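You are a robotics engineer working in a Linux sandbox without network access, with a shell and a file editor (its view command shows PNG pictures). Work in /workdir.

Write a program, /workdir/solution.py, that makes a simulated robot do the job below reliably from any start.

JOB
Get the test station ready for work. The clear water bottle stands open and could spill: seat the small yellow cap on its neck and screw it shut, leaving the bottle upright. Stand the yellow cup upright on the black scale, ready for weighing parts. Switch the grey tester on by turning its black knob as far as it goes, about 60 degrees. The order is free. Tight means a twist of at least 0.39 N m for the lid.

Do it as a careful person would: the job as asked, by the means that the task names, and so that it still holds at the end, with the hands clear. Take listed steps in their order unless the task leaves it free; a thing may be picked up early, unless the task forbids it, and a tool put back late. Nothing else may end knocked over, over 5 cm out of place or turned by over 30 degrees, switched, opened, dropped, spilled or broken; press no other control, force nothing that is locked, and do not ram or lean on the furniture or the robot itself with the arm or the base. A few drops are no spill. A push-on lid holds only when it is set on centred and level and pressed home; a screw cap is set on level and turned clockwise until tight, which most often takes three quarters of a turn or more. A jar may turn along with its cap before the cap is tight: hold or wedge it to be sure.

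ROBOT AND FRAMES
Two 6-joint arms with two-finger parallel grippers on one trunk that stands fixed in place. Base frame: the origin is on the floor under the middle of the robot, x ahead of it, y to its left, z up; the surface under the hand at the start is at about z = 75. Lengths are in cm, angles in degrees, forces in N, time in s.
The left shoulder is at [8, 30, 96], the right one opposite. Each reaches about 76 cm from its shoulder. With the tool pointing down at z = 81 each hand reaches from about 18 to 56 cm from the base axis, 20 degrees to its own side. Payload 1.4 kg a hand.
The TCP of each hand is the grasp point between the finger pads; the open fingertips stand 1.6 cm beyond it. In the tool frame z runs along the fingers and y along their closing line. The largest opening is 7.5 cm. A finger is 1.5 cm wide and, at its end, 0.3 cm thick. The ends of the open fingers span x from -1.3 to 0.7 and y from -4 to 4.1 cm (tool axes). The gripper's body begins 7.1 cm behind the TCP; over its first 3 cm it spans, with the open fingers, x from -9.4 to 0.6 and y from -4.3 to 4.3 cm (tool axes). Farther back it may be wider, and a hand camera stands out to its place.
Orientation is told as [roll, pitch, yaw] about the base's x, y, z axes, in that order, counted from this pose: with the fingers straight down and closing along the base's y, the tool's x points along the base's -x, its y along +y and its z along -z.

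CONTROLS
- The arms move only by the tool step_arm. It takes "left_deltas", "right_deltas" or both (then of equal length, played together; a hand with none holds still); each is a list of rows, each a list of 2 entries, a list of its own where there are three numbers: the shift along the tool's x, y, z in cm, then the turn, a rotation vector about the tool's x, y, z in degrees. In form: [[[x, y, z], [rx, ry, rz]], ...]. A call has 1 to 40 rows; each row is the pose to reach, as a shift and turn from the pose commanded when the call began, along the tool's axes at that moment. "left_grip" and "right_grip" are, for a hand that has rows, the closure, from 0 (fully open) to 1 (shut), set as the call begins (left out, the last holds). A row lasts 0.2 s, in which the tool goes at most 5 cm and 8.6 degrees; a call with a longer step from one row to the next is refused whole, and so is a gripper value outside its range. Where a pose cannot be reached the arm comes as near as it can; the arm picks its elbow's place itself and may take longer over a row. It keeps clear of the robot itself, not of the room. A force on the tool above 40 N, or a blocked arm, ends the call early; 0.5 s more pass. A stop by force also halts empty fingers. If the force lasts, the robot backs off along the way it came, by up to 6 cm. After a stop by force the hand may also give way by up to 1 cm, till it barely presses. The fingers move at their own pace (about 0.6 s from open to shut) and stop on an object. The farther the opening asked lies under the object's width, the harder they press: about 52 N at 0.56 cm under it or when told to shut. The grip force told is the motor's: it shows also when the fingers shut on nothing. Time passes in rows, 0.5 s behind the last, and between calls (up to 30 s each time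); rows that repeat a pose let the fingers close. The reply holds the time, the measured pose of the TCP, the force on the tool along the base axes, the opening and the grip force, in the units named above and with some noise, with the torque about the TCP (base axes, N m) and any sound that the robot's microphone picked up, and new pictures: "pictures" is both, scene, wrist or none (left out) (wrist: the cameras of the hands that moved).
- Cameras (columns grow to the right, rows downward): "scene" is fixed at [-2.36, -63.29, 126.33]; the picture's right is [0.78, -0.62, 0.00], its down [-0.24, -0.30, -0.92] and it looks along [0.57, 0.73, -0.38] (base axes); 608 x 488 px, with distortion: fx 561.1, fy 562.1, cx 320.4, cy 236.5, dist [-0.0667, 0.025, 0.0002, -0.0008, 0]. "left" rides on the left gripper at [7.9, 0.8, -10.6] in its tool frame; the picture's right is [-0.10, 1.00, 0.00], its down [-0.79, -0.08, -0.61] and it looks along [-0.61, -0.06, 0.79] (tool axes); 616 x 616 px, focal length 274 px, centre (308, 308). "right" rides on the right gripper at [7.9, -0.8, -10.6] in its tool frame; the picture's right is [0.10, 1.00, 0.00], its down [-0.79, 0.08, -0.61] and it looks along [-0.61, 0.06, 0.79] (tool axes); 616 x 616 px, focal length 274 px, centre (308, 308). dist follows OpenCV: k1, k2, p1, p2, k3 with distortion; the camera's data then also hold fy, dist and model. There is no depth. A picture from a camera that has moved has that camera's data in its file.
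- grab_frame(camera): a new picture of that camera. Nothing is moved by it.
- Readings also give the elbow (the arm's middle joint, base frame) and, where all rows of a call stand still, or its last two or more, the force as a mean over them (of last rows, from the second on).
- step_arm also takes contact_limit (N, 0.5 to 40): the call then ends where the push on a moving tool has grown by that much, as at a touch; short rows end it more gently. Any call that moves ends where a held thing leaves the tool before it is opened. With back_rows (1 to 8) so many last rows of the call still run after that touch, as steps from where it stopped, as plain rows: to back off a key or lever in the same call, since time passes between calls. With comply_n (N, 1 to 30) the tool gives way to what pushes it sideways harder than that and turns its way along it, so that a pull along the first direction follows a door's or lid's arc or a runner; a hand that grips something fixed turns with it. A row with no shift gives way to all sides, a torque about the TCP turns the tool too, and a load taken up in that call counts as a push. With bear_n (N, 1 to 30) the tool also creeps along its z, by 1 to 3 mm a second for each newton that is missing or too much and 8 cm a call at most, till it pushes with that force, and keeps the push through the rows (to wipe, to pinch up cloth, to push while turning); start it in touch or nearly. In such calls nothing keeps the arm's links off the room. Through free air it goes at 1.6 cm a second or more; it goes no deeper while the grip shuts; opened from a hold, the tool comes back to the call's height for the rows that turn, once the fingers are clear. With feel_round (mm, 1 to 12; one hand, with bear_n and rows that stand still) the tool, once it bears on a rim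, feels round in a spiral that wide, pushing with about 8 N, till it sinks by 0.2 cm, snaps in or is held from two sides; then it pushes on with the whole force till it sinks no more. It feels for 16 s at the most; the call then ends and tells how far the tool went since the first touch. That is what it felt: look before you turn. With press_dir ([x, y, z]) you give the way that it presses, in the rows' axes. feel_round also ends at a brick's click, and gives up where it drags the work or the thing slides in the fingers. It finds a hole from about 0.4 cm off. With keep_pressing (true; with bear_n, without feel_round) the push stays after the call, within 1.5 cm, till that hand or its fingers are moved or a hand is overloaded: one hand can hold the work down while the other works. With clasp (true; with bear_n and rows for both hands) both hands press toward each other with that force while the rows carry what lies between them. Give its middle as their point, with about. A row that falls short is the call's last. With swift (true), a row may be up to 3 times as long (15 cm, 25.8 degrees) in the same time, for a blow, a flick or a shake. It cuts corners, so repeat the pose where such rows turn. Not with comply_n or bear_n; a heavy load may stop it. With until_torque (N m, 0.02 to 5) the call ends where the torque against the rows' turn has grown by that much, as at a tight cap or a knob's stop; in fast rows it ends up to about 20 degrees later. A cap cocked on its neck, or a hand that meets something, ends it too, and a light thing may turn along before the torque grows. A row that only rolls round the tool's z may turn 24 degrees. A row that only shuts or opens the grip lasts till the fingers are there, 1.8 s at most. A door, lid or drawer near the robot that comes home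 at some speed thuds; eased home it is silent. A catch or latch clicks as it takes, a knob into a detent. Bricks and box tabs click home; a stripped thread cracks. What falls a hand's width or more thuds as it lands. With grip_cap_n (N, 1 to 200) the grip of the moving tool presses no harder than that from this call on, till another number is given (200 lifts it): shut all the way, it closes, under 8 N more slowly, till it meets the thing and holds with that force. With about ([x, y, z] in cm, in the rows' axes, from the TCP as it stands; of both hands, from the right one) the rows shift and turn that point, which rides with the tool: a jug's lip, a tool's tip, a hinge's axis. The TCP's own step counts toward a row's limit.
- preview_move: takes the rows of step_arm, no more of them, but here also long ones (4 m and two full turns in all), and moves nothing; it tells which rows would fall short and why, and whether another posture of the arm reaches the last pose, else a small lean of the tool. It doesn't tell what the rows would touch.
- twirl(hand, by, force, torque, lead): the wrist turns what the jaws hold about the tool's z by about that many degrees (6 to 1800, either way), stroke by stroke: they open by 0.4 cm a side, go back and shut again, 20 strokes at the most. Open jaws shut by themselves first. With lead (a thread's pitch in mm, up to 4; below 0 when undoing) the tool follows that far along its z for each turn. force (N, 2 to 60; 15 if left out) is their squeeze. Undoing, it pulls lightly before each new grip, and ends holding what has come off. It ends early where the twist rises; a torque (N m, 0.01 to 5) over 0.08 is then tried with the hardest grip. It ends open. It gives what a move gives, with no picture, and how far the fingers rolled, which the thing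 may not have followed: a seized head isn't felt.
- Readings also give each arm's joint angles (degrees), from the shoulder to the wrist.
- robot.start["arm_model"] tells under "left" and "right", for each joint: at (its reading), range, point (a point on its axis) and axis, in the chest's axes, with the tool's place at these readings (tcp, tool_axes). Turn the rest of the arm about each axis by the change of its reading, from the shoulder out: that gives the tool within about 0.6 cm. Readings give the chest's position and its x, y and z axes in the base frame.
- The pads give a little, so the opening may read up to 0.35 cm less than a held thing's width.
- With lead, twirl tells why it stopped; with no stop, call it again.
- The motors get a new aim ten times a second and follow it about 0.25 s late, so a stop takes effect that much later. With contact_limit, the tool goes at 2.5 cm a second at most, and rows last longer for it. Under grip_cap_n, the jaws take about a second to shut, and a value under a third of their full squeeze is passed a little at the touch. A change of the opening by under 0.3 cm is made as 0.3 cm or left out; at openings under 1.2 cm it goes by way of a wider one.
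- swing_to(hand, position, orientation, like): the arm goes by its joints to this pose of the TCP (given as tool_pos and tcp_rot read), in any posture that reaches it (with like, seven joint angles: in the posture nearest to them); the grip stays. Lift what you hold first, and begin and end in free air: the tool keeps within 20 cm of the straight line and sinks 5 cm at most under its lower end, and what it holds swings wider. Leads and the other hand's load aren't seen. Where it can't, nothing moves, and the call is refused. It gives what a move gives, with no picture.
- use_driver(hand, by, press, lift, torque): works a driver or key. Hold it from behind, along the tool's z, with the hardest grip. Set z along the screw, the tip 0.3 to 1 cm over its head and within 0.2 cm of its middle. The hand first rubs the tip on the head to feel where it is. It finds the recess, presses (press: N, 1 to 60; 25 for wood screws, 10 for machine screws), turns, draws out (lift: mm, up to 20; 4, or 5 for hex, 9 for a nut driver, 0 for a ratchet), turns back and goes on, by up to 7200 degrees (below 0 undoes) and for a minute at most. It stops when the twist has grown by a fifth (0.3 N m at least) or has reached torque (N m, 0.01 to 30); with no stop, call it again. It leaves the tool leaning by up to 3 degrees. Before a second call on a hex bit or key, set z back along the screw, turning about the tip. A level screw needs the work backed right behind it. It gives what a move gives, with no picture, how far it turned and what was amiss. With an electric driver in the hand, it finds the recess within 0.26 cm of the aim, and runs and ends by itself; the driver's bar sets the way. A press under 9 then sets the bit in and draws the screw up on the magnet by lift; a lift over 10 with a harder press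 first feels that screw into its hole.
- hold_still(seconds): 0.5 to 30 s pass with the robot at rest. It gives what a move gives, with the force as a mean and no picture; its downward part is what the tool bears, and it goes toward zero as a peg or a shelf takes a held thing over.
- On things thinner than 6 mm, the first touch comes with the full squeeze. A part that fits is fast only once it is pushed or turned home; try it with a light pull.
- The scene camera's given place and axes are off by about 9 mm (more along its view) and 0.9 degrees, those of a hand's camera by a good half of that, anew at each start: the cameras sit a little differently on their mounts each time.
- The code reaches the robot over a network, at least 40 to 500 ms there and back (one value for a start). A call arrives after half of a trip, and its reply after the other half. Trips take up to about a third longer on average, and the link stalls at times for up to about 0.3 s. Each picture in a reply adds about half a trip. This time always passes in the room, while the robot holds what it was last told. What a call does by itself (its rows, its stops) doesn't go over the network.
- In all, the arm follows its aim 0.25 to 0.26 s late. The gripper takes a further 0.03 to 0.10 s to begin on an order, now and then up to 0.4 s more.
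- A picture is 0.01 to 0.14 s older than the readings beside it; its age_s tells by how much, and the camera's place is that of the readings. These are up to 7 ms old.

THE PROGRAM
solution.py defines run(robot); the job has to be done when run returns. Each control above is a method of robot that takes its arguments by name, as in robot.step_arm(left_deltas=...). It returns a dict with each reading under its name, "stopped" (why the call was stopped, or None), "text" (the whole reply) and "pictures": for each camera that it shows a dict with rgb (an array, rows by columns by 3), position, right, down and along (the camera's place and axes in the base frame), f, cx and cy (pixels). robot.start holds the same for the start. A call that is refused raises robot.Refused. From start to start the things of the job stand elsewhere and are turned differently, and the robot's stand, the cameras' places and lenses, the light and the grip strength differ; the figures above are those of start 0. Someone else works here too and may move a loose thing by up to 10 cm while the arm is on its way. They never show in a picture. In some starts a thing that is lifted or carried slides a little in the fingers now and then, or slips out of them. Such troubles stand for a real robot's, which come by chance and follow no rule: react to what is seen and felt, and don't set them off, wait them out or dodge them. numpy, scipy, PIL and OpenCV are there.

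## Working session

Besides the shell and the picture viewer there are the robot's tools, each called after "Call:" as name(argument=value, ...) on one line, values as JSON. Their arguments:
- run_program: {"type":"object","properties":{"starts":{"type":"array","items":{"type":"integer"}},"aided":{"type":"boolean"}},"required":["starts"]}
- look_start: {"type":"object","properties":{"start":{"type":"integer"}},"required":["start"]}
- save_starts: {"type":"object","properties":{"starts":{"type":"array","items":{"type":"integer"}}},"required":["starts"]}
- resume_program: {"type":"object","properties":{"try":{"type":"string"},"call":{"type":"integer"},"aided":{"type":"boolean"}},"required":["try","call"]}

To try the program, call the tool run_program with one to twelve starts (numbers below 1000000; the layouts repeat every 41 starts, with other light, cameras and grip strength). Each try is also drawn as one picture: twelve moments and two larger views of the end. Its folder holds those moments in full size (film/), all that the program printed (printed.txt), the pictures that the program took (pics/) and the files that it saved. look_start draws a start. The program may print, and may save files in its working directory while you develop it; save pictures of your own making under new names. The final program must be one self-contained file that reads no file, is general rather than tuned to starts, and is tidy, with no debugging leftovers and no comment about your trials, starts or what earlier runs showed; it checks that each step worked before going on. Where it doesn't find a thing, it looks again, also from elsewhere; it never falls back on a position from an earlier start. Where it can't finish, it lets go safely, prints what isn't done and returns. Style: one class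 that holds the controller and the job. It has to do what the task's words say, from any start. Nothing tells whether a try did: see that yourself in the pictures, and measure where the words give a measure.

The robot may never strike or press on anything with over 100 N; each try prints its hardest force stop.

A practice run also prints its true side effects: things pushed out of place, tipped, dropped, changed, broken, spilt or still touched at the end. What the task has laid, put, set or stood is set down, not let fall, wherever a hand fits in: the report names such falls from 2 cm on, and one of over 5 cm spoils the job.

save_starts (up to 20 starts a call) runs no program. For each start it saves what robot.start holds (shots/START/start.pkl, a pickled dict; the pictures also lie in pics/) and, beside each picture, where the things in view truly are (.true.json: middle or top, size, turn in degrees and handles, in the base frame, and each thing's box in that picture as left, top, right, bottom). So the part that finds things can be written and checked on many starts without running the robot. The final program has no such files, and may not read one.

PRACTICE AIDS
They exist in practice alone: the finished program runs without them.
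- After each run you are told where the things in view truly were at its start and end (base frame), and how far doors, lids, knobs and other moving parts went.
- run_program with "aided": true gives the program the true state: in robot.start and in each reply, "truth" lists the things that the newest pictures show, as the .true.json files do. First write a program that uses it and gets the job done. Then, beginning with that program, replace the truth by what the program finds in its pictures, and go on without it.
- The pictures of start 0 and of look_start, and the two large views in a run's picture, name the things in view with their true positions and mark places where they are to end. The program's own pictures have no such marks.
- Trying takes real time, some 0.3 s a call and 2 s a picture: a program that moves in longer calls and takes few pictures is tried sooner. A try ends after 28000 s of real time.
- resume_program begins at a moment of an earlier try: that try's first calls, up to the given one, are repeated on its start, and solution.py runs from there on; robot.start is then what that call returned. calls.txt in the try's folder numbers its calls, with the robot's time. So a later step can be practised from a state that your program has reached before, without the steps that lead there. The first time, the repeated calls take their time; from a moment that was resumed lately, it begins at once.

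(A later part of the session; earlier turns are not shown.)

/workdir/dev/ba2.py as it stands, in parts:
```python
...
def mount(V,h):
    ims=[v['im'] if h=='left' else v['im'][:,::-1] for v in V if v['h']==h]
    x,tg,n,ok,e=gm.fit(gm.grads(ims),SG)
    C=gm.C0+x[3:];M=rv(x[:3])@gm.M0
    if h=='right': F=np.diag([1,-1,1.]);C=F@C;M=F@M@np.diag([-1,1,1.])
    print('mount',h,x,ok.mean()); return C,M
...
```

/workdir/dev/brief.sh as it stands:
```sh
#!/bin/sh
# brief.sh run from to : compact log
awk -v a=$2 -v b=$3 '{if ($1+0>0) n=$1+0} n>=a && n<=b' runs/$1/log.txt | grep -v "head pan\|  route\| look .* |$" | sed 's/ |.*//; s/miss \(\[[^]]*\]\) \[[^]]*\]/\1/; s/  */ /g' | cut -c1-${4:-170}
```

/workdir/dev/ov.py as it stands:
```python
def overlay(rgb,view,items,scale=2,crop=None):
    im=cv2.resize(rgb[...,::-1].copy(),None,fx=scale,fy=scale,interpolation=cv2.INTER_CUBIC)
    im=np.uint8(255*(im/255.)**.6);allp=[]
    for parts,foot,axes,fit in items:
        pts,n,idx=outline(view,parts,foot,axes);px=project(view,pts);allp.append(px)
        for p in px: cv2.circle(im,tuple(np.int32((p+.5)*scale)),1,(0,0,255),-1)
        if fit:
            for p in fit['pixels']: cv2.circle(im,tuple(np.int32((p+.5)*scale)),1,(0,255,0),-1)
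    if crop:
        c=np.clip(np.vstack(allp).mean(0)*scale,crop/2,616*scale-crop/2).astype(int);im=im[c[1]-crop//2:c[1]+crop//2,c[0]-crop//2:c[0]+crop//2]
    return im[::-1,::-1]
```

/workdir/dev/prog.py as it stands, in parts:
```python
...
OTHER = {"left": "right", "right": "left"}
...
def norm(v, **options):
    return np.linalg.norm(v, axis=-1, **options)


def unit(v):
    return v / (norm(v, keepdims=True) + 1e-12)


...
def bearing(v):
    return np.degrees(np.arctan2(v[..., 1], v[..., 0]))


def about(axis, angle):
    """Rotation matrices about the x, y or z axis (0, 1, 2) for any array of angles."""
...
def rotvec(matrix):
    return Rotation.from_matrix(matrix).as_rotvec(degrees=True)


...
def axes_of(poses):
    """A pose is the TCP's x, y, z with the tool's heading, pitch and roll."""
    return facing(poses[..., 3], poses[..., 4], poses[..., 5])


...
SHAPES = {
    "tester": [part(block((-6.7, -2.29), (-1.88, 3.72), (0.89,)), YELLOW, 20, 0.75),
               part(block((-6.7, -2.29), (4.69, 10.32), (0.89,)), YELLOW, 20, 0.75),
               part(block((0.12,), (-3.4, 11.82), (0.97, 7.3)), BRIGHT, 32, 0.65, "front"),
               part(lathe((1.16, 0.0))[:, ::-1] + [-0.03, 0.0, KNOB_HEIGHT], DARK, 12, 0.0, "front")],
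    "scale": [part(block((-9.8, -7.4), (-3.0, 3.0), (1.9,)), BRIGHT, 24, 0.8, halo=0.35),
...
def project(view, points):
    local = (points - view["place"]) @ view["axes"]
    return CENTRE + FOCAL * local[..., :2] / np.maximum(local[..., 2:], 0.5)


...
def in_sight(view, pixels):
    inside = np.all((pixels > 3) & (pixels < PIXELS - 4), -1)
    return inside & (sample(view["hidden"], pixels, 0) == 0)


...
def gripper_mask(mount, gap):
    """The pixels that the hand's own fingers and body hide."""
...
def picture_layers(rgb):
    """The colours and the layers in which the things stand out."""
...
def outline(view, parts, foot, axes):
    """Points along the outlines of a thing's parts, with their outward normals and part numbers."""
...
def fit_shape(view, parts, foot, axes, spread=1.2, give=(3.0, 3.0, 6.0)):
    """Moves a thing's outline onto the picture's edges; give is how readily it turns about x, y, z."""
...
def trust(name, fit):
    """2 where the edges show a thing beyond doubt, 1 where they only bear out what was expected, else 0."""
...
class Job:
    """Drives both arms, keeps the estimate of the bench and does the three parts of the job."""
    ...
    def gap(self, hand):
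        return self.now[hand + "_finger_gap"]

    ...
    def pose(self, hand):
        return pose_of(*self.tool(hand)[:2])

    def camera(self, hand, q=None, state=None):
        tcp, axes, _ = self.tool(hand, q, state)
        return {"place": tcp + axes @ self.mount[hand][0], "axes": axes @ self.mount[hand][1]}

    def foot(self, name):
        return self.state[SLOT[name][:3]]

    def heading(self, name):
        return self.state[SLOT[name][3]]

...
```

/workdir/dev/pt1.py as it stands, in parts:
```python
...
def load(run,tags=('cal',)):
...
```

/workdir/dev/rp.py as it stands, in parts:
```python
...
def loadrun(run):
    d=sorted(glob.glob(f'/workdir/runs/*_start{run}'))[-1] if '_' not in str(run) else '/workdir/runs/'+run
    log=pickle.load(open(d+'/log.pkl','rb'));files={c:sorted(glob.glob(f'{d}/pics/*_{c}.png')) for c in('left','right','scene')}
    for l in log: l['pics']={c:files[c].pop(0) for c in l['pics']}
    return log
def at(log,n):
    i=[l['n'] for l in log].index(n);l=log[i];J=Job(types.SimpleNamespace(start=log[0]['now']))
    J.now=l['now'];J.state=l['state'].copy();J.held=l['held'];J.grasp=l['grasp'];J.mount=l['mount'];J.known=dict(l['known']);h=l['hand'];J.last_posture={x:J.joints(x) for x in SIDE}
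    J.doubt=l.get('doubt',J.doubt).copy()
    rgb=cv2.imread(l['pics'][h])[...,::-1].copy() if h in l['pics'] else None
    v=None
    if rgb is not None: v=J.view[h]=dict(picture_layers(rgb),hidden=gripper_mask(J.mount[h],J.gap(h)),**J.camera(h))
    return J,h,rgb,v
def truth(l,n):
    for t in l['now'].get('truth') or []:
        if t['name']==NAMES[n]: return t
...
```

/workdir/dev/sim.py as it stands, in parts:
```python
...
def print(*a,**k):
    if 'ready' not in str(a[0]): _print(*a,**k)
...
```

```bash
cd /workdir && grep -n "!!\|EVENT\|^==" runs/033_start260/log.txt | cut -c1-160 | head -40; dev/brief.sh 033_start260 100 150 200
```

```text
27:== switch_on
35:== push_knob right -1 [27. 55. 75.] 0.2
51:== weigh_cup
54:== take right cup [-0.49 -3.43 9.73 0.  45.19 6.63] 27.57401522736908
70:== put_down right [0.  1.  2.  3.  4.  5.  6.  8.5 14. 22.5]
86:== let_go right
90:== close_bottle
91:== fetch_cap
97:== take left cap [-0.65 0.  1.78 0.  42.  0. ] -48.429171273714964
118:== take right bottle [0. 0. 11. 0. 85. 0.] 24.21155571922396
134:== seat_cap left -21.380753553827585 -86.38075355382759
158:== tighten left 48.75250613564233 -21.380753553827585 -86.38075355382759
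167:!! tighten the fingers have missed the neck
168:== let_go left
171:== let_go right
174:== close_bottle
175:== fetch_cap
176:== search cap
221:!! search the cap is nowhere to be seen
222:== close_bottle
223:== fetch_cap
224:== search cap
262:!! search the cap is nowhere to be seen
263:== close_bottle
264:== fetch_cap
265:== search cap
307:!! search the cap is nowhere to be seen
308:== close_bottle
309:== fetch_cap
310:== search cap
349:!! search the cap is nowhere to be seen
350:== close_bottle
351:== fetch_cap
352:== search cap
391:!! search the cap is nowhere to be seen
392:== close_bottle
393:== fetch_cap
394:== search cap
433:!! search the cap is nowhere to be seen
434:== close_bottle
100 219s grip l 4.5 -> 4.47 0.0
101 222s go l [51.6 12.2 96. -21.2 48.4 0.4] [-0.17 0.05 -0.27] F [4 -1 0] Tz -0.04 0.01 gap 4.47 
102 look l neck[2.9 -1.25]
 true cap [52.5, 12.1, 96.3] -168.0 1 
 true bottle [52.2, 12.1, 85.7] 141.0 1 
103 225s go l [54.4 11.3 96. -21.3 48.9 0. ] [0.02 0.16 -0.13] F [-4 1 -1] Tz 0.01 0.02 gap 4.47 
104 226s grip l 2.6 -> 2.82 16.7
105 227s grip l 0.0 -> 2.77 56.0
!! tighten the fingers have missed the neck
== let_go left
106 228s grip l 4.5 -> 4.49 0.0
107 230s go l [54.4 11.2 100.1 -21.3 48.9 -0.1] [-0.03 -0.04 0.02] F [1 1 -3] Tz 0.01 0.03 gap 4.49 
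== let_go right
108 231s grip r 7.5 -> 7.5 0.1
109 234s go r [44.7 8.3 86.3 24.4 84.6 -0.1] [-0.01 -0.16 -0.28] F [3 4 -5] Tz 0.06 0.0 gap 7.5 
== close_bottle
== fetch_cap
== search cap
110 241s go r [30. -38. 103.9 -14.8 25. 0.1] [0.02 0.04 -0.05] F [-2 2 -2] Tz -0.07 0.01 gap 7.5 
111 243s go l [54.5 11.3 104.4 -21.4 49.6 -0.3] [0.11 0.03 0.19] F [-5 2 -2] Tz 0.05 -0.07 gap 4.49 
112 246s go l [42.1 5.1 103.9 -41.4 15.1 0.7] [0.1 0.13 -0.11] F [-6 5 -5] Tz -0.05 -0.07 gap 4.49 
113 look l cup[0.28 -0.13] tester[0.34 -0. ] scale[61.7 -22. ]
114 250s go l [41.6 20.1 103.8 -71.7 14.5 -1.7] [-0.38 0.11 -0.17] F [6 -2 2] Tz 0.07 -0.03 gap 4.49 
115 look l cup[0.28 -0.14] bottle[0.1 0.13] tester[0.33 0. ] scale[61.7 -22. ]
116 254s go l [48.8 18.6 104.9 -64.8 34.2 -3.7] [0.09 0.1 0.03] F [-10 -1 -6] Tz 0.09 -0.02 gap 4.49 
117 256s go l [53.5 19.6 103.9 -65.4 31.6 5.2] [1.52 -0.37 -0.15] F [-12 0 -8] Tz -0.02 -0.02 gap 4.49 
118 look l cup[0.26 -0.14] bottle[0.16 0.07] tester[0.32 -0.01]
119 263s go l [41.9 20.2 103.7 44.2 14.8 2.5] [-0.11 0.15 -0.28] F [1 -1 0] Tz -0.05 -0.04 gap 4.49 
120 look l bottle[0.13 0.05] tester[0.31 -0. ]
121 268s go l [52.1 19.9 104. -14.1 30.2 -0. ] [0.08 -0.07 -0.03] F [-10 1 -7] Tz 0.11 -0.02 gap 4.49 
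122 look l cup[0.25 -0.11] bottle[0.11 0.06] scale[61.7 -21.9]
123 272s go l [42. 5.1 103.9 14.2 29.9 0. ] [0.01 0.05 -0.14] F [-7 7 -6] Tz -0.03 -0.07 gap 4.49 
124 look l cup[0.24 -0.09] bottle[0.1 0.04] tester[0.3 0.03] scale[61.7 -21.9]
125 277s go l [42.1 20. 104.1 -41.5 15.3 0.4] [0.09 -0. 0.09] F [-1 -1 -1] Tz 0.05 -0.04 gap 4.49 
126 look l scale[61.7 -21.9]
127 282s go l [52. 5. 103.8 -14. 44.7 0.2] [-0.01 0.04 -0.19] F [-4 3 -2] Tz -0.08 -0.05 gap 4.49 
128 look l cup[0.22 -0.07] bottle[0.12 0.03] tester[0.3 0.01] scale[61.7 -21.9]
129 286s go l [52.1 19.9 103.7 13.6 29.9 -0.1] [0.09 -0.15 -0.28] F [-7 2 -5] Tz 0.01 -0.03 gap 4.49 
130 look l bottle[0.15 0.04]
131 290s go l [30. 38. 103.9 15. 24.8 0.1] [-0.02 -0.03 -0.12] F [2 0 1] Tz 0.06 -0.03 gap 4.49 
132 295s go r [42.1 -5. 104. 42.4 14.9 0.4] [0.05 -0.04 -0.04] F [2 0 1] Tz 0.02 0.04 gap 7.5 
133 look r cup[0.21 -0.05] bottle[0.18 0.03] tester[0.3 0.02] scale[0.2 -0.03]
134 301s go r [30. -38. 104. -14.7 24.9 0.1] [-0.03 -0. -0.04] F [2 0 1] Tz -0.07 0.05 gap 7.5 
135 304s go l [42.1 20. 104. 14.2 15. -0.2] [0.06 0.05 0.03] F [-3 2 -1] Tz -0.01 -0.02 gap 4.49 
136 look l bottle[0.16 0.03]
137 310s go l [52.1 5.2 103.9 -41.8 45. -0. ] [0.12 0.22 -0.14] F [-8 4 -3] Tz 0.12 -0.04 gap 4.49 
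138 look l cup[0.22 -0.05] scale[61.7 -21.9]
!! search the cap is nowhere to be seen
== close_bottle
== fetch_cap
== search cap
139 314s go l [42.1 5. 103.8 -41.5 15. 0.5] [0.06 -0.01 -0.22] F [-4 5 -4] Tz -0.01 -0.04 gap 4.49 
140 look l cup[0.22 -0.04] bottle[0.14 0.03] tester[0.28 0.03] scale[61.7 -21.9]
141 318s go l [41.8 20.1 103.8 -72.1 14.5 -2.1] [-0.22 0.14 -0.22] F [5 -2 4] Tz 0.09 0.0 gap 4.49 
142 look l cup[0.22 -0.03] bottle[0.14 0.04] tester[0.28 0.05] scale[61.7 -21.9]
143 321s go l [43.6 20.5 104.1 -73.2 31.9 3.6] [0.05 -0.04 -0.07] F [9 0 5] Tz -0.01 -0.02 gap 4.49 
144 323s go l [53.6 19.8 103.9 -65.2 31.4 5.2] [1.58 -0.22 -0.15] F [-10 1 -9] Tz -0.07 0.02 gap 4.49 
145 look l cup[0.23 -0.03] tester[0.28 0.05]
146 330s go l [41.7 20.1 103.9 44.5 14.7 2.7] [-0.26 0.06 -0.08] F [5 -2 3] Tz -0.07 -0.01 gap 4.49 
147 look l bottle[0.13 0.04] tester[0.28 0.05]
148 335s go l [52.2 19.9 104.1 -13.9 30.4 -0.1] [0.19 -0.08 0.05] F [1 -2 1] Tz 0.07 -0.05 gap 4.49 
149 look l cup[0.23 -0.02] bottle[0.12 0.05] scale[61.7 -21.9]
150 339s go l [42. 5.1 104. 13.9 29.9 -0.2] [0.04 0.08 -0.04] F [-3 2 -2] Tz -0.03 0.04 gap 4.49 
```

```bash
cd /workdir && sed -n 134,167p runs/033_start260/log.txt | cut -c1-220; export OMP_NUM_THREADS=1; cat dev/pics.py; python3 dev/pics.py 033_start260:102
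```

```text
== seat_cap left -21.380753553827585 -86.38075355382759
86 196s go l [51.3 12.2 101.4 -21.5 49.1  0.7] miss [0.01 -0.08 0.04] [-0.2 0.3 -0.1] F [3 -3 2] Tz 0.09 0.01 gap 3.08 
87  look l neck[0.49 -0.07] | neck:1.0:5 neck:1.0:5
   true cap [52.0, 12.0, 100.4] -105.0 8 
   true bottle [52.1, 12.1, 85.7] 142.0 1 
87  grasp None
88 199s go l [51.7 12.4 99.2 -21.6 48.7  0.7] miss [-0.05 0.05 0.02] [-0.3 -0.1 -0.1] F [1 -1 2] Tz 0.07 -0.01 gap 3.08 
89  look l neck[0.51 -0.08] | neck:1.0:3 neck:1.0:4
   true cap [52.3, 12.2, 98.3] -105.0 8 
   true bottle [52.1, 12.1, 85.7] 142.0 1 
89  grasp None
90 201s go l [51.7 12.4 99.2 -21.  48.7  1.2] miss [-0.03 0.01 0.04] [0.3 -0.1 0.4] F [-1 0 2] Tz 0.01 -0.02 gap 3.08 
91  look l neck[0.41 -0.21] | neck:1.0:3 neck:1.0:40
   true cap [52.4, 12.4, 98.2] -105.0 8 
   true bottle [52.1, 12.1, 85.7] 142.0 1 
91  grasp None
92 204s go l [51.7 12.3 98.4 -21.2 48.7  0.9] miss [0.05 -0.01 0.01] [0.2 -0.1 0.1] F [0 0 2] Tz 0.01 -0.02 gap 3.08 
93 205s go l [51.8 12.2 98.2 -21.5 49.2  0.7] miss [0.15 -0.04 0.38] [-0.1 0.4 -0.1] F [1 0 4] Tz 0.02 0.09 gap 3.08 
94 208s go l [51.8 12.2 98. -21.4 49.4  0.6] miss [0.76 -0.32 1.84] [-0.1 3.3 -0.3] F [-2 0 6] Tz -0.06 0.01 gap 3.08 
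95  neck_gap 0.0s 1.12 
96 213s go l [51.8 12.2 97.5 -21.4 48.7  0.6] miss [0.71 -0.25 1.31] [-0.  2.6 -0.2] F [-4 2 0] Tz -0.03 -0.03 gap 3.08 
97  neck_gap 0.1s 0.52 
98 217s go l [52.7 12.9 97.4 -86.  48.7  1.3] miss [0.37 -0.01 0.75] [1.3 0.5 2. ] F [-9 0 -2] Tz 0.03 -0.03 gap 3.08 
99  neck_gap 0.1s 0.52 
== tighten left 48.75250613564233 -21.380753553827585 -86.38075355382759
100 219s grip l 4.5 -> 4.47 0.0
101 222s go l [51.6 12.2 96. -21.2 48.4  0.4] miss [-0.17 0.05 -0.27] [0.2 -0.4 0.4] F [4 -1 0] Tz -0.04 0.01 gap 4.47 
102  look l neck[2.9 -1.25] | neck:0.9:6 neck:0.9:48
   true cap [52.5, 12.1, 96.3] -168.0 1 
   true bottle [52.2, 12.1, 85.7] 141.0 1 
103 225s go l [54.4 11.3 96. -21.3 48.9  0. ] miss [0.02 0.16 -0.13] [0.1 0.1 0. ] F [-4 1 -1] Tz 0.01 0.02 gap 4.47 
104 226s grip l 2.6 -> 2.82 16.7
105 227s grip l 0.0 -> 2.77 56.0
!! tighten the fingers have missed the neck
"""pics.py RUN:CALL ... -> /tmp/k.png"""
exec(open('/workdir/dev/rp.py').read())
ims=[]
for a in sys.argv[1:]:
    run,n=a.split(':');log=loadrun(run);J,h,rgb,v=at(log,int(n));im=rgb.copy()
    for name in J.known:
        if name in J.held.values(): continue
        p=outline(v,SHAPES[name],J.foot(name),about(2,J.heading(name)))[0]
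        for x in project(v,p): cv2.circle(im,tuple(int(c) for c in np.clip(x,-9,999)),1,(255,0,0))
    cv2.putText(im,a,(4,14),0,0.5,(255,0,0));ims.append(cv2.resize(im,(460,460),interpolation=cv2.INTER_AREA) if len(sys.argv)>3 else im)
k=min(3,len(ims));ims+=[0*ims[0]]*(-len(ims)%k)
cv2.imwrite('/tmp/k.png',np.vstack([np.hstack(ims[i:i+k]) for i in range(0,len(ims),k)])[...,::-1])
```

View /tmp/k.png

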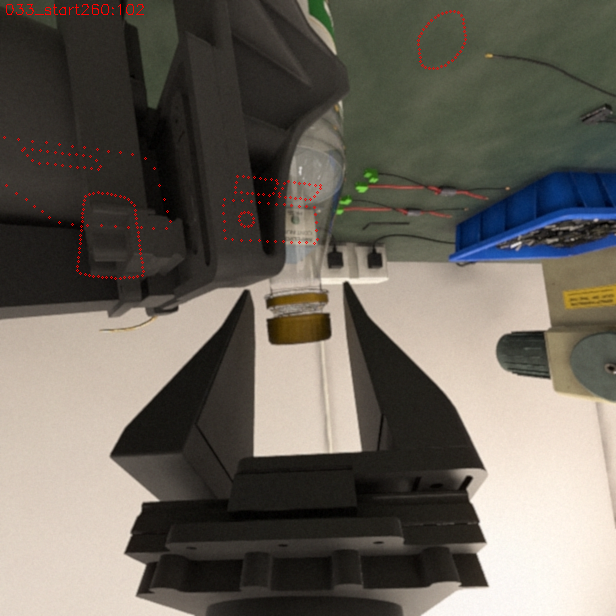

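```bash
cd /workdir && cat dev/rp.py; cat > dev/zoom.py <<'EOF'
"""zoom.py RUN:CALL:NAME ... -> /tmp/k.png ; NAME fitted from the estimate (held things from the grasp)"""
exec(open('/workdir/dev/rp.py').read())
ims=[]
for a in sys.argv[1:]:
    run,n,name=a.split(':');log=loadrun(run);J,h,rgb,v=at(log,int(n))
    if J.held[h]==name and name!='neck':
        g=J.grasp[h];v=dict(v,place=J.mount[h][0],axes=J.mount[h][1]);foot,axes,give=-g[:3]@axes_of(g),axes_of(g).T,(6.,6.,6.)
    else: foot,axes,give=J.foot(name),about(2,J.heading(name)),(3.,3.,6.)
    exp=project(v,outline(v,SHAPES[name],foot,axes)[0]);c=exp.mean(0);half=max(45,np.ptp(exp,axis=0).max()*.75);Z=230/half
    M=np.array([[Z,0,230-Z*c[0]],[0,Z,230-Z*c[1]]]);im=cv2.warpAffine(rgb,M,(460,460),flags=cv2.INTER_CUBIC)
    for x in exp: cv2.circle(im,tuple(np.int32(M@np.r_[x,1])),1,(0,255,255))
    for s in (0.6,2.0):
        f=fit_shape(v,SHAPES[name],foot,axes,s,give)
        if f is None: print(a,s,None);continue
        print(a,s,'trust',trust(name,f),'sup',f['support'],'shown',f['shown'],'d',f['foot']+f['axes']@SHAPES[name][0]['points'].mean(0)-foot-axes@SHAPES[name][0]['points'].mean(0),'turn',rotvec(f['axes']@axes.T))
        if s<1:
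            for x in f['pixels']: cv2.circle(im,tuple(np.int32(M@np.r_[x,1])),2,(255,0,0),-1)
    cv2.putText(im,a,(4,14),0,0.5,(255,0,0));ims.append(im)
k=min(3,len(ims));ims+=[0*ims[0]]*(-len(ims)%k)
cv2.imwrite('/tmp/k.png',np.vstack([np.hstack(ims[i:i+k]) for i in range(0,len(ims),k)])[...,::-1])
EOF
export OMP_NUM_THREADS=1; python3 dev/zoom.py 033_start260:102:neck 033_start260:91:neck 033_start260:89:cap; sed -n 97,118p runs/033_start260/log.txt | cut -c1-220
```

```text
import sys,pickle,types,glob,time
exec(open('/workdir/dev/prog.py').read());exec(open('/workdir/dev/ov.py').read())
np.set_printoptions(precision=2,suppress=True,linewidth=220)
NAMES={'cap':'lid','cup':'plastic cup','bottle':'water bottle','neck':'water bottle','tester':'tester power knob','scale':'bench scale'}
def rdir(run): return run if '/' in run else glob.glob(f'/workdir/runs/*_start{run}')[-1] if '_' not in run else '/workdir/runs/'+run
def loadrun(run):
    d=sorted(glob.glob(f'/workdir/runs/*_start{run}'))[-1] if '_' not in str(run) else '/workdir/runs/'+run
    log=pickle.load(open(d+'/log.pkl','rb'));files={c:sorted(glob.glob(f'{d}/pics/*_{c}.png')) for c in('left','right','scene')}
    for l in log: l['pics']={c:files[c].pop(0) for c in l['pics']}
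    return log
def at(log,n):
    i=[l['n'] for l in log].index(n);l=log[i];J=Job(types.SimpleNamespace(start=log[0]['now']))
    J.now=l['now'];J.state=l['state'].copy();J.held=l['held'];J.grasp=l['grasp'];J.mount=l['mount'];J.known=dict(l['known']);h=l['hand'];J.last_posture={x:J.joints(x) for x in SIDE}
    J.doubt=l.get('doubt',J.doubt).copy()
    rgb=cv2.imread(l['pics'][h])[...,::-1].copy() if h in l['pics'] else None
    v=None
    if rgb is not None: v=J.view[h]=dict(picture_layers(rgb),hidden=gripper_mask(J.mount[h],J.gap(h)),**J.camera(h))
    return J,h,rgb,v
def truth(l,n):
    for t in l['now'].get('truth') or []:
        if t['name']==NAMES[n]: return t
def true_world(log):
    W={}
    for l in log:
        for n in ('cap','cup','bottle','tester','scale'):
            t=truth(l,n)
            if t and n not in W:
                W[n]=np.r_[t.get('pivot',t['centre'])[:2],75.,bearing(np.array(t['axis'])) if n=='tester' else wrap(t['yaw']+90) if n=='scale' else 0]
    return W
def replay(run,upto=999,cb=None,verbose=True):
    """Re-runs the estimator over the pictures of a run."""
    log=loadrun(run);J=Job(types.SimpleNamespace(start=log[0]['now']));W=true_world(log)
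    P=[l for l in log if l['pics']];sur={h:[P[0]]+[l for l in P[1:] if l['hand']==h][:len(SURVEY)] for h in SIDE}
    rd=lambda l,h: cv2.imread(l['pics'][h])[...,::-1].copy()
    seq=[(h,l) for h in SIDE for l in sur[h]]+[(l['hand'],l) for l in P[1+2*len(SURVEY):]]
    for h in SIDE: J.mount[h]=fit_mount(h,[rd(l,h) for l in sur[h]])
    F=[];f0=J.fuse
    def fu(h,n,fit,*a): r=f0(h,n,fit,*a);F.append(f"/{r[0]:.0f}" if a[0] is J.state else f" {n[:3]}{'?' if trust(n,fit)<2 else ''}:"+''.join(str(min(9,int(x*10))) if y>.3 else '-' for x,y in zip(fit['support'],fit['shown']))+f":{r[0]:.0f}");return r
    J.fuse=fu;out=[]
    for h,l in seq:
        if l['n']>upto: break
        J.now=l['now'];J.held=l.get('held',J.held);J.grasp=l.get('grasp',{})
        for n in J.held.values(): J.known.pop(n,None) if n!='bottle' else 0
        if cb: cb(J,h,l)
        seen=J.study(h,rd(l,h),J.loose_names(),wary=len(out)<12);e={n:(J.foot(n)-truth(l,n).get('pivot',truth(l,n)['centre']))[:2] for n in seen if truth(l,n)}
        out.append((l['n'],h,e))
        if verbose: print(l['n'],h[0],*[f'{n[:3]}({v[0]:.1f},{v[1]:.1f})' for n,v in e.items()],'|',''.join(F))
        F.clear()
    return J,out
033_start260:102:neck 0.6 trust 2 sup [0.94] shown [1.] d [ 2.73 -1.14 -0.22] turn [0.06 0.84 0.03]
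033_start260:102:neck 2.0 trust 2 sup [0.94] shown [1.] d [ 2.73 -1.14 -0.22] turn [0.06 0.84 0.  ]
033_start260:91:neck 0.6 trust 2 sup [1.] shown [1.] d [-0.15 -0.12  0.05] turn [-1.25 -1.11 -0.75]
033_start260:91:neck 2.0 trust 2 sup [1.] shown [1.] d [-0.15 -0.12  0.06] turn [-1.34 -1.1   0.62]
033_start260:89:cap 0.6 trust 0 sup [0.77] shown [0.55] d [-0.29  0.05  0.08] turn [-0.15 -6.26  0.43]
033_start260:89:cap 2.0 trust 0 sup [0.58] shown [0.9] d [-1.99 -0.27  3.21] turn [-0.9   0.04  0.71]
== take left cap [-0.65 0.  1.78 0.  42.  0. ] -48.429171273714964
63 144s grip l 4.7 -> 4.71 0.1
63  route 0.5s 1 
64 150s go l [61.8 21.9 83.6 -48.3 41.8 -0.1] miss [-0.  0.14 -0.21] [0.1 -0.2 -0.1] F [-6 0 0] Tz 0.04 -0.02 gap 4.71 
65  look l cup[0.28 -0.16] cap[0.26 -0.05] tester[0.35 -0.06] | cup:0.8:6 cup:0.8:6 cap:1.0:15 cap:1.0:20 tester:0.2:12 tester:0.2:18
66 154s go l [62.7 21.  79.7 -48.1 42.2  0.2] miss [-0.05 0.06 -0.09] [0.3 0.2 0.2] F [-10  1  2] Tz -0.03 -0.02 gap 4.71 
67  look l cap[0.28 -0.07] | cap:1.0:21 cap:1.0:24 cup:0.7:41 cup:0.7:69
68 158s go l [62.6 21.  76.7 -48.7 41.9 -0.4] miss [-0.11 0.04 -0.05] [-0.2 -0.1 -0.4] F [4 1 3] Tz 0.03 0.0 gap 4.69 
69 159s grip l 0.0 -> 3.08 21.9
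70 162s go l [62.9 20.9 81. -47.7 42.2  0.7] miss [0.1 -0.07 0.07] [0.3 0.2 0.5] F [0 0 -3] Tz -0.01 -0.01 gap 3.08 
71  look l cup[0.28 -0.16] | cup:0.7:5 cup:0.7:12
   true cap [63.1, 20.4, 79.8] -134.0 0 
71  grasp cap sup [0.84] [0.8] centre [-1.32 -0.29 3.88] was [0.22 -0.04 1.42] true [0.4 -0.17 1.23] turn [0.3 0. 0.3]
 plan the bottle is not within reach 3.9 
    left 48.8 24.2 -21.4 -86.4
71  route 1.0s 3 
72 167s go l [62.8 20.9 96. -48.2 42.3  0.4] miss [-0.04 0.01 -0.01] [-0.1 -0.1 0. ] F [-5 0 -3] Tz -0.01 -0.03 gap 3.08 
73 170s go l [51.1 12.2 107.7 -15.3 56.  -9.8] miss [-0.16 0.04 -0.49] [-0.1 -0.8 0. ] F [2 1 -1] Tz -0.1 -0.06 gap 3.08 
74 172s go l [51.5 12.2 101.3 -21.2 48.7 -0. ] miss [0.01 0.03 -0.09] [0.2 -0. -0. ] F [3 -1 2] Tz 0.05 -0.03 gap 3.08 
75  look l neck[0.18 -0.06] | neck:1.0:7 neck:1.0:11
   true cap [52.1, 11.7, 100.2] -104.0 8 
== take right bottle [0. 0. 11. 0. 85. 0.] 24.21155571922396
```

View /tmp/k.png

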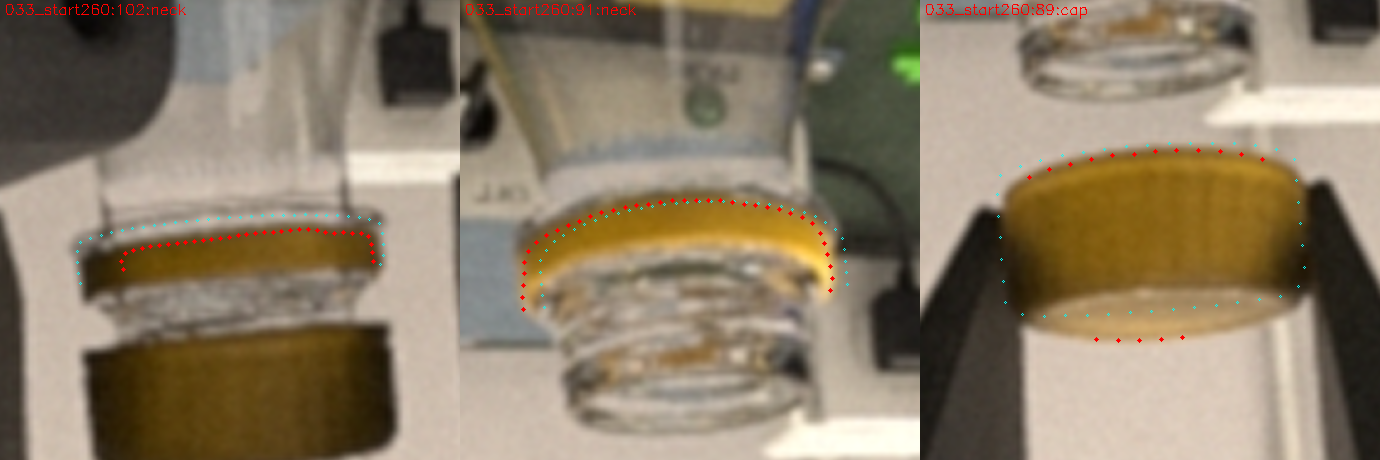

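```bash
cd /workdir && ls runs | tr '\n' ' ' | cut -c1-1500; cat > dev/mkset.py <<'EOF'
exec(open('/workdir/dev/rp.py').read())
import os
S=[]
for d in sorted(glob.glob('/workdir/runs/0*_start*')):
    run=os.path.basename(d)
    if int(run[:3])<int(sys.argv[1]) or not os.path.exists(d+'/log.pkl'): continue
    try: log=loadrun(run)
    except Exception as e: continue
    P=[i for i,l in enumerate(log) if l['pics'] and 'state' in l]
    for i in P[10:45]:
        l=log[i];h=l['hand']
        if 'truth' not in l['now'] or i+1>=len(log): continue
        J=Job(types.SimpleNamespace(start=log[0]['now']));J.now=l['now'];J.state=log[i+1]['state'];J.mount=l['mount']
        if len(J.state)!=50: continue
        cam=J.camera(h);base=dict(run=run,n=l['n'],file=l['pics'][h],mount=l['mount'][h],gap=J.gap(h),cam=cam)
        for name in ('cap','cup','neck','bottle','tester'):
            t=truth(l,name)
            if not t: continue
            held=l['held'][h]==name
            if name=='neck' and not (l['held'][h] in('cap','neck') and J.pose(h)[2]>94): continue
            if name=='bottle' and l['held'][h] in('cap','neck'): continue
            if name=='tester': foot=np.r_[t['pivot'][:2],75.];ax=about(2,bearing(np.array(t['axis'])))
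            else:
                c=np.array(t['centre']);ax=np.eye(3)
                if name in('neck','bottle'):
                    foot=np.r_[c[:2],75.]
                else: foot=c-[0,0,.65 if name=='cap' else 5.0]
            if name=='cap' and not held and foot[2]>77: continue
            if name in('cap','cup') and not held and l['held'][OTHER[h]]==name: continue
            S.append(dict(base,name=name,held=held and name!='neck',foot=foot,axes=ax,tilt=t.get('tilt',0),seated=l['held'][h]=='neck'))
pickle.dump(S,open('/workdir/dev/set.pkl','wb'));print(len(S))
import collections;print(collections.Counter((s['name'],s['held'],s['seated']) for s in S))
EOF
export OMP_NUM_THREADS=1; python3 dev/mkset.py 24
```

```text
002_start1 005_start0 006_start10 007_start19 007_start2 008_start2 009_start2 010_start2 011_start2 012_start2 013_start2 014_start2 015_start2 016_start2 017_start2 018_start101 018_start104 018_start106 018_start108 018_start111 018_start115 018_start116 018_start117 019_start43 020_start43 021_start205 021_start221 021_start231 021_start233 022_start205 022_start233 023_start205 023_start221 023_start231 023_start233 024_start205 025_start205 026_start205 026_start231 026_start234 026_start235 027_start205 027_start231 027_start234 027_start235 028_start234 029_start234 030_start234 031_start256 031_start263 031_start267 031_start270 031_start272 031_start276 031_start279 031_start280 032_start272 033_start250 033_start255 033_start260 033_start272 033_start275 033_start279 033_start280 033_start284 
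2278
Counter({('tester', False, False): 573, ('cup', False, False): 522, ('bottle', False, False): 358, ('cap', True, False): 215, ('neck', False, False): 195, ('cap', False, False): 154, ('cup', False, True): 70, ('neck', False, True): 70, ('tester', False, True): 70, ('cup', True, False): 51})
```

```bash
cd /workdir && cat > dev/evalset.py <<'EOF'
exec(open('/workdir/dev/rp.py').read())
import collections
S=pickle.load(open('/workdir/dev/set.pkl','rb'))
want=sys.argv[1].split(',');stride=int(sys.argv[2])
exec(open(sys.argv[3]).read())   # VARIANTS: name -> function(view) that adapts it
R=collections.defaultdict(list);last=None
S=[s for s in S if s['name'] in want][::stride]
for s in S:
    if s['file']!=last:
        rgb=cv2.imread(s['file'])[...,::-1].copy();base=dict(picture_layers(rgb),hidden=gripper_mask(s['mount'],s['gap']),**s['cam']);last=s['file']
    name=s['name'];mid=SHAPES[name][0]['points'].mean(0);c=s['foot']+s['axes']@mid
    p=outline(base,SHAPES[name],s['foot'],s['axes'])[0]
    if len(p)<10 or in_sight(base,project(base,p)).mean()<0.45 or norm(c-base['place'])>45: continue
    ray=unit(c-base['place'])
    for vn,f in VARIANTS.items():
        fit=f(dict(base),name,s['foot'],s['axes'],s['held'])
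        key=(name,'held' if s['held'] else 'seated' if s['seated'] and name=='neck' else '',vn)
        if not trust(name,fit): R[key].append((np.nan,)*5+(s['run'],s['n']));continue
        d=fit['foot']+fit['axes']@mid-c
        R[key].append((d@ray/norm(c-base['place'])*100,norm(d-ray*(d@ray)),trust(name,fit),fit['support'][0],np.degrees(np.arccos(min(1,fit['axes'][2,2])))-s['tilt'],s['run'],s['n']))
for k in sorted(R):
    a=np.array([r[:5] for r in R[k]]);ok=~np.isnan(a[:,0]);b=a[ok]
    print(f'{str(k):40s} n {len(a)} fail {(~ok).sum()} sure {(b[:,2]==2).sum()} range% med {np.median(b[:,0]):.1f} p5/95 {np.percentile(b[:,0],[5,95]).round(1)} min/max {b[:,0].min():.0f} {b[:,0].max():.0f} lat {np.median(b[:,1]):.2f} {np.percentile(b[:,1],95):.2f} sup {b[:,3].mean():.3f} tilt {np.percentile(b[:,4],[50,95,100]).round(1)}')
pickle.dump(dict(R),open('/tmp/R.pkl','wb'))
EOF
cat > /tmp/v1.py <<'EOF'
def mk(k):
    def f(v,name,foot,axes,held):
        c=v['colour'];v['layers']=(c[...,:2].min(2)-k*c[...,2],)+v['layers'][1:]
        return fit_shape(v,SHAPES[name],foot,axes,0.6,(6.,6.,6.) if held else (3.,3.,6.))
    return f
def mky(p):
    def f(v,name,foot,axes,held):
        v['layers']=(v['layers'][0]*(90/(v['grey']+15))**p,)+v['layers'][1:]
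        return fit_shape(v,SHAPES[name],foot,axes,0.6,(6.,6.,6.) if held else (3.,3.,6.))
    return f
VARIANTS={'k1.0':mk(1.0),'k1.2':mk(1.2),'k1.4':mk(1.4),'k1.7':mk(1.7),'y.5':mky(.5),'y1':mky(1.)}
EOF
export OMP_NUM_THREADS=1; (python3 dev/evalset.py neck,cap 1 /tmp/v1.py > /tmp/a.txt & python3 dev/evalset.py cup,bottle,tester 3 /tmp/v1.py > /tmp/b.txt; wait); cat /tmp/a.txt /tmp/b.txt
```

```text
('cap', '', 'k1.0')                      n 44 fail 0 sure 44 range% med 0.0 p5/95 [-1.6  1.5] min/max -2 3 lat 0.17 0.53 sup 1.000 tilt [2.5 3.2 3.3]
('cap', '', 'k1.2')                      n 44 fail 0 sure 44 range% med 0.4 p5/95 [-1.2  1.8] min/max -1 3 lat 0.16 0.53 sup 1.000 tilt [2.3 3.  3.1]
('cap', '', 'k1.4')                      n 44 fail 0 sure 44 range% med 0.7 p5/95 [-0.7  2.1] min/max -1 3 lat 0.16 0.53 sup 0.996 tilt [2.4 3.1 3.4]
('cap', '', 'k1.7')                      n 44 fail 0 sure 40 range% med 1.3 p5/95 [-0.1  2.8] min/max -1 4 lat 0.14 0.52 sup 0.967 tilt [2.4 2.9 3. ]
('cap', '', 'y.5')                       n 44 fail 0 sure 44 range% med -0.9 p5/95 [-2.4  0.8] min/max -4 3 lat 0.17 0.54 sup 1.000 tilt [2.  3.  3.2]
('cap', '', 'y1')                        n 44 fail 1 sure 41 range% med -2.7 p5/95 [-5.6 -0.2] min/max -6 2 lat 0.17 0.55 sup 0.984 tilt [1.7 3.2 4.1]
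('cap', 'held', 'k1.0')                  n 215 fail 33 sure 128 range% med 2.8 p5/95 [-0.7  7.4] min/max -10 12 lat 0.18 0.52 sup 0.935 tilt [0.7 2.8 6.3]
('cap', 'held', 'k1.2')                  n 215 fail 18 sure 167 range% med 3.9 p5/95 [-1.8  7.6] min/max -17 12 lat 0.17 0.56 sup 0.972 tilt [0.4 4.1 6.9]
('cap', 'held', 'k1.4')                  n 215 fail 29 sure 150 range% med 4.5 p5/95 [-1.   8.9] min/max -20 12 lat 0.16 0.53 sup 0.968 tilt [0.4 4.3 7.9]
('cap', 'held', 'k1.7')                  n 215 fail 28 sure 146 range% med 4.6 p5/95 [-1.9 11. ] min/max -23 17 lat 0.15 0.51 sup 0.955 tilt [0.7 4.5 9.3]
('cap', 'held', 'y.5')                   n 215 fail 70 sure 74 range% med 1.6 p5/95 [-3.  10.4] min/max -9 18 lat 0.19 0.60 sup 0.922 tilt [0.8 4.5 8.7]
('cap', 'held', 'y1')                    n 215 fail 107 sure 64 range% med 1.4 p5/95 [-4.2 17.1] min/max -5 23 lat 0.19 0.64 sup 0.927 tilt [1.6 5.6 8.8]
('neck', '', 'k1.0')                     n 195 fail 2 sure 193 range% med 0.3 p5/95 [-1.9  3.5] min/max -8 7 lat 0.15 0.37 sup 0.994 tilt [2.1 3.3 6.9]
('neck', '', 'k1.2')                     n 195 fail 2 sure 193 range% med -0.2 p5/95 [-2.4  4. ] min/max -4 6 lat 0.16 0.37 sup 0.986 tilt [2.8 4.  7.3]
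('neck', '', 'k1.4')                     n 195 fail 4 sure 191 range% med -0.7 p5/95 [-3.5  4.7] min/max -9 6 lat 0.17 0.37 sup 0.958 tilt [3.6 5.2 7.8]
('neck', '', 'k1.7')                     n 195 fail 4 sure 191 range% med -0.7 p5/95 [-4.1  7.2] min/max -5 8 lat 0.17 0.38 sup 0.925 tilt [3.9 6.2 9.3]
('neck', '', 'y.5')                      n 195 fail 2 sure 193 range% med -1.1 p5/95 [-3.4  3.2] min/max -8 7 lat 0.16 0.37 sup 0.972 tilt [2.7 4.  6.7]
('neck', '', 'y1')                       n 195 fail 2 sure 193 range% med -2.2 p5/95 [-5.  4.] min/max -9 8 lat 0.16 0.36 sup 0.922 tilt [2.8 4.6 5.7]
('neck', 'seated', 'k1.0')               n 70 fail 0 sure 69 range% med 3.7 p5/95 [-1.4 13.6] min/max -8 25 lat 0.16 0.61 sup 0.971 tilt [0.9 2.1 3.4]
('neck', 'seated', 'k1.2')               n 70 fail 0 sure 68 range% med 3.4 p5/95 [-1.6 15.6] min/max -8 23 lat 0.15 0.60 sup 0.981 tilt [1.2 3.3 3.7]
('neck', 'seated', 'k1.4')               n 70 fail 0 sure 68 range% med 3.4 p5/95 [-3.3 12.7] min/max -13 26 lat 0.20 0.68 sup 0.986 tilt [1.5 3.9 4.6]
('neck', 'seated', 'k1.7')               n 70 fail 0 sure 69 range% med 3.4 p5/95 [-3.2 21.2] min/max -15 31 lat 0.25 0.69 sup 0.978 tilt [1.6 5.9 7.1]
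('neck', 'seated', 'y.5')                n 70 fail 0 sure 68 range% med 3.4 p5/95 [-1.7 13.7] min/max -11 23 lat 0.17 0.61 sup 0.967 tilt [1.2 2.8 3.7]
('neck', 'seated', 'y1')                 n 70 fail 0 sure 68 range% med 3.9 p5/95 [-2.4 16.9] min/max -12 26 lat 0.18 0.66 sup 0.966 tilt [1.4 4.  5. ]
('bottle', '', 'k1.0')                   n 34 fail 6 sure 11 range% med 0.2 p5/95 [-2.5  1.7] min/max -3 3 lat 0.20 0.88 sup 0.462 tilt [0.5 2.6 4.1]
('bottle', '', 'k1.2')                   n 34 fail 6 sure 10 range% med 0.3 p5/95 [-2.4  2.6] min/max -3 3 lat 0.21 0.87 sup 0.458 tilt [0.7 2.5 4.1]
('bottle', '', 'k1.4')                   n 34 fail 6 sure 11 range% med 0.3 p5/95 [-2.4  3. ] min/max -3 4 lat 0.22 0.86 sup 0.459 tilt [0.9 2.7 4.1]
('bottle', '', 'k1.7')                   n 34 fail 6 sure 11 range% med 0.3 p5/95 [-2.3  3.5] min/max -3 5 lat 0.22 0.86 sup 0.417 tilt [0.9 2.8 4.1]
('bottle', '', 'y.5')                    n 34 fail 6 sure 11 range% med 0.3 p5/95 [-2.4  2.6] min/max -3 3 lat 0.20 0.89 sup 0.455 tilt [0.7 2.6 4.1]
('bottle', '', 'y1')                     n 34 fail 7 sure 9 range% med 0.2 p5/95 [-2.5  3.8] min/max -3 4 lat 0.20 0.90 sup 0.383 tilt [0.7 2.9 4.1]
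('cup', '', 'k1.0')                      n 43 fail 11 sure 30 range% med -0.0 p5/95 [-0.5  0.6] min/max -1 1 lat 0.18 0.42 sup 0.996 tilt [0.2 0.4 0.6]
('cup', '', 'k1.2')                      n 43 fail 11 sure 30 range% med 0.1 p5/95 [-0.4  0.7] min/max -1 1 lat 0.18 0.42 sup 0.996 tilt [0.2 0.7 1.3]
('cup', '', 'k1.4')                      n 43 fail 11 sure 30 range% med 0.5 p5/95 [-0.5  2.1] min/max -1 2 lat 0.17 0.42 sup 0.961 tilt [0.5 1.2 2.2]
('cup', '', 'k1.7')                      n 43 fail 11 sure 27 range% med 0.8 p5/95 [-0.3  3.9] min/max -1 4 lat 0.16 0.42 sup 0.887 tilt [1.  3.9 5. ]
('cup', '', 'y.5')                       n 43 fail 11 sure 30 range% med -0.6 p5/95 [-1.6  0.1] min/max -2 0 lat 0.17 0.42 sup 0.979 tilt [0.5 0.8 1.5]
('cup', '', 'y1')                        n 43 fail 11 sure 30 range% med -1.4 p5/95 [-3.3  0.5] min/max -4 1 lat 0.16 0.39 sup 0.959 tilt [0.5 1.1 1.6]
('cup', 'held', 'k1.0')                  n 18 fail 0 sure 18 range% med 0.4 p5/95 [-0.3  1.2] min/max -0 1 lat 0.15 0.30 sup 0.995 tilt [0.1 0.7 0.8]
('cup', 'held', 'k1.2')                  n 18 fail 0 sure 18 range% med 0.5 p5/95 [-0.2  1.3] min/max -0 2 lat 0.15 0.30 sup 0.997 tilt [0.1 0.7 0.7]
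('cup', 'held', 'k1.4')                  n 18 fail 0 sure 18 range% med 0.6 p5/95 [-0.1  1.5] min/max -0 2 lat 0.15 0.29 sup 0.984 tilt [0.1 0.7 0.7]
('cup', 'held', 'k1.7')                  n 18 fail 0 sure 18 range% med 0.8 p5/95 [-0.2  1.4] min/max -0 2 lat 0.14 0.30 sup 0.937 tilt [0.1 1.4 1.8]
('cup', 'held', 'y.5')                   n 18 fail 0 sure 18 range% med 0.3 p5/95 [-0.4  1.1] min/max -1 1 lat 0.13 0.29 sup 0.982 tilt [0.2 1.  1.2]
('cup', 'held', 'y1')                    n 18 fail 0 sure 17 range% med 0.2 p5/95 [-0.8  1.1] min/max -1 2 lat 0.13 0.30 sup 0.928 tilt [0.3 1.1 1.5]
('tester', '', 'k1.0')                   n 115 fail 23 sure 77 range% med 0.7 p5/95 [0.1 3.1] min/max -0 4 lat 0.13 0.39 sup 0.952 tilt [0.3 1.8 2.4]
('tester', '', 'k1.2')                   n 115 fail 25 sure 73 range% med 0.7 p5/95 [0.1 3.1] min/max -0 4 lat 0.14 0.36 sup 0.908 tilt [0.5 2.2 2.4]
('tester', '', 'k1.4')                   n 115 fail 33 sure 66 range% med 0.6 p5/95 [-0.1  2.9] min/max -0 6 lat 0.13 0.36 sup 0.890 tilt [0.8 2.4 2.7]
('tester', '', 'k1.7')                   n 115 fail 79 sure 15 range% med 0.4 p5/95 [-0.4  2.6] min/max -3 4 lat 0.10 0.33 sup 0.813 tilt [1.  1.6 2.7]
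('tester', '', 'y.5')                    n 115 fail 31 sure 69 range% med 0.4 p5/95 [-0.1  3.9] min/max -0 5 lat 0.13 0.38 sup 0.896 tilt [0.6 2.5 2.9]
('tester', '', 'y1')                     n 115 fail 102 sure 3 range% med -1.5 p5/95 [-2.9  1.3] min/max -3 1 lat 0.18 0.64 sup 0.723 tilt [0.8 1.3 1.3]
```

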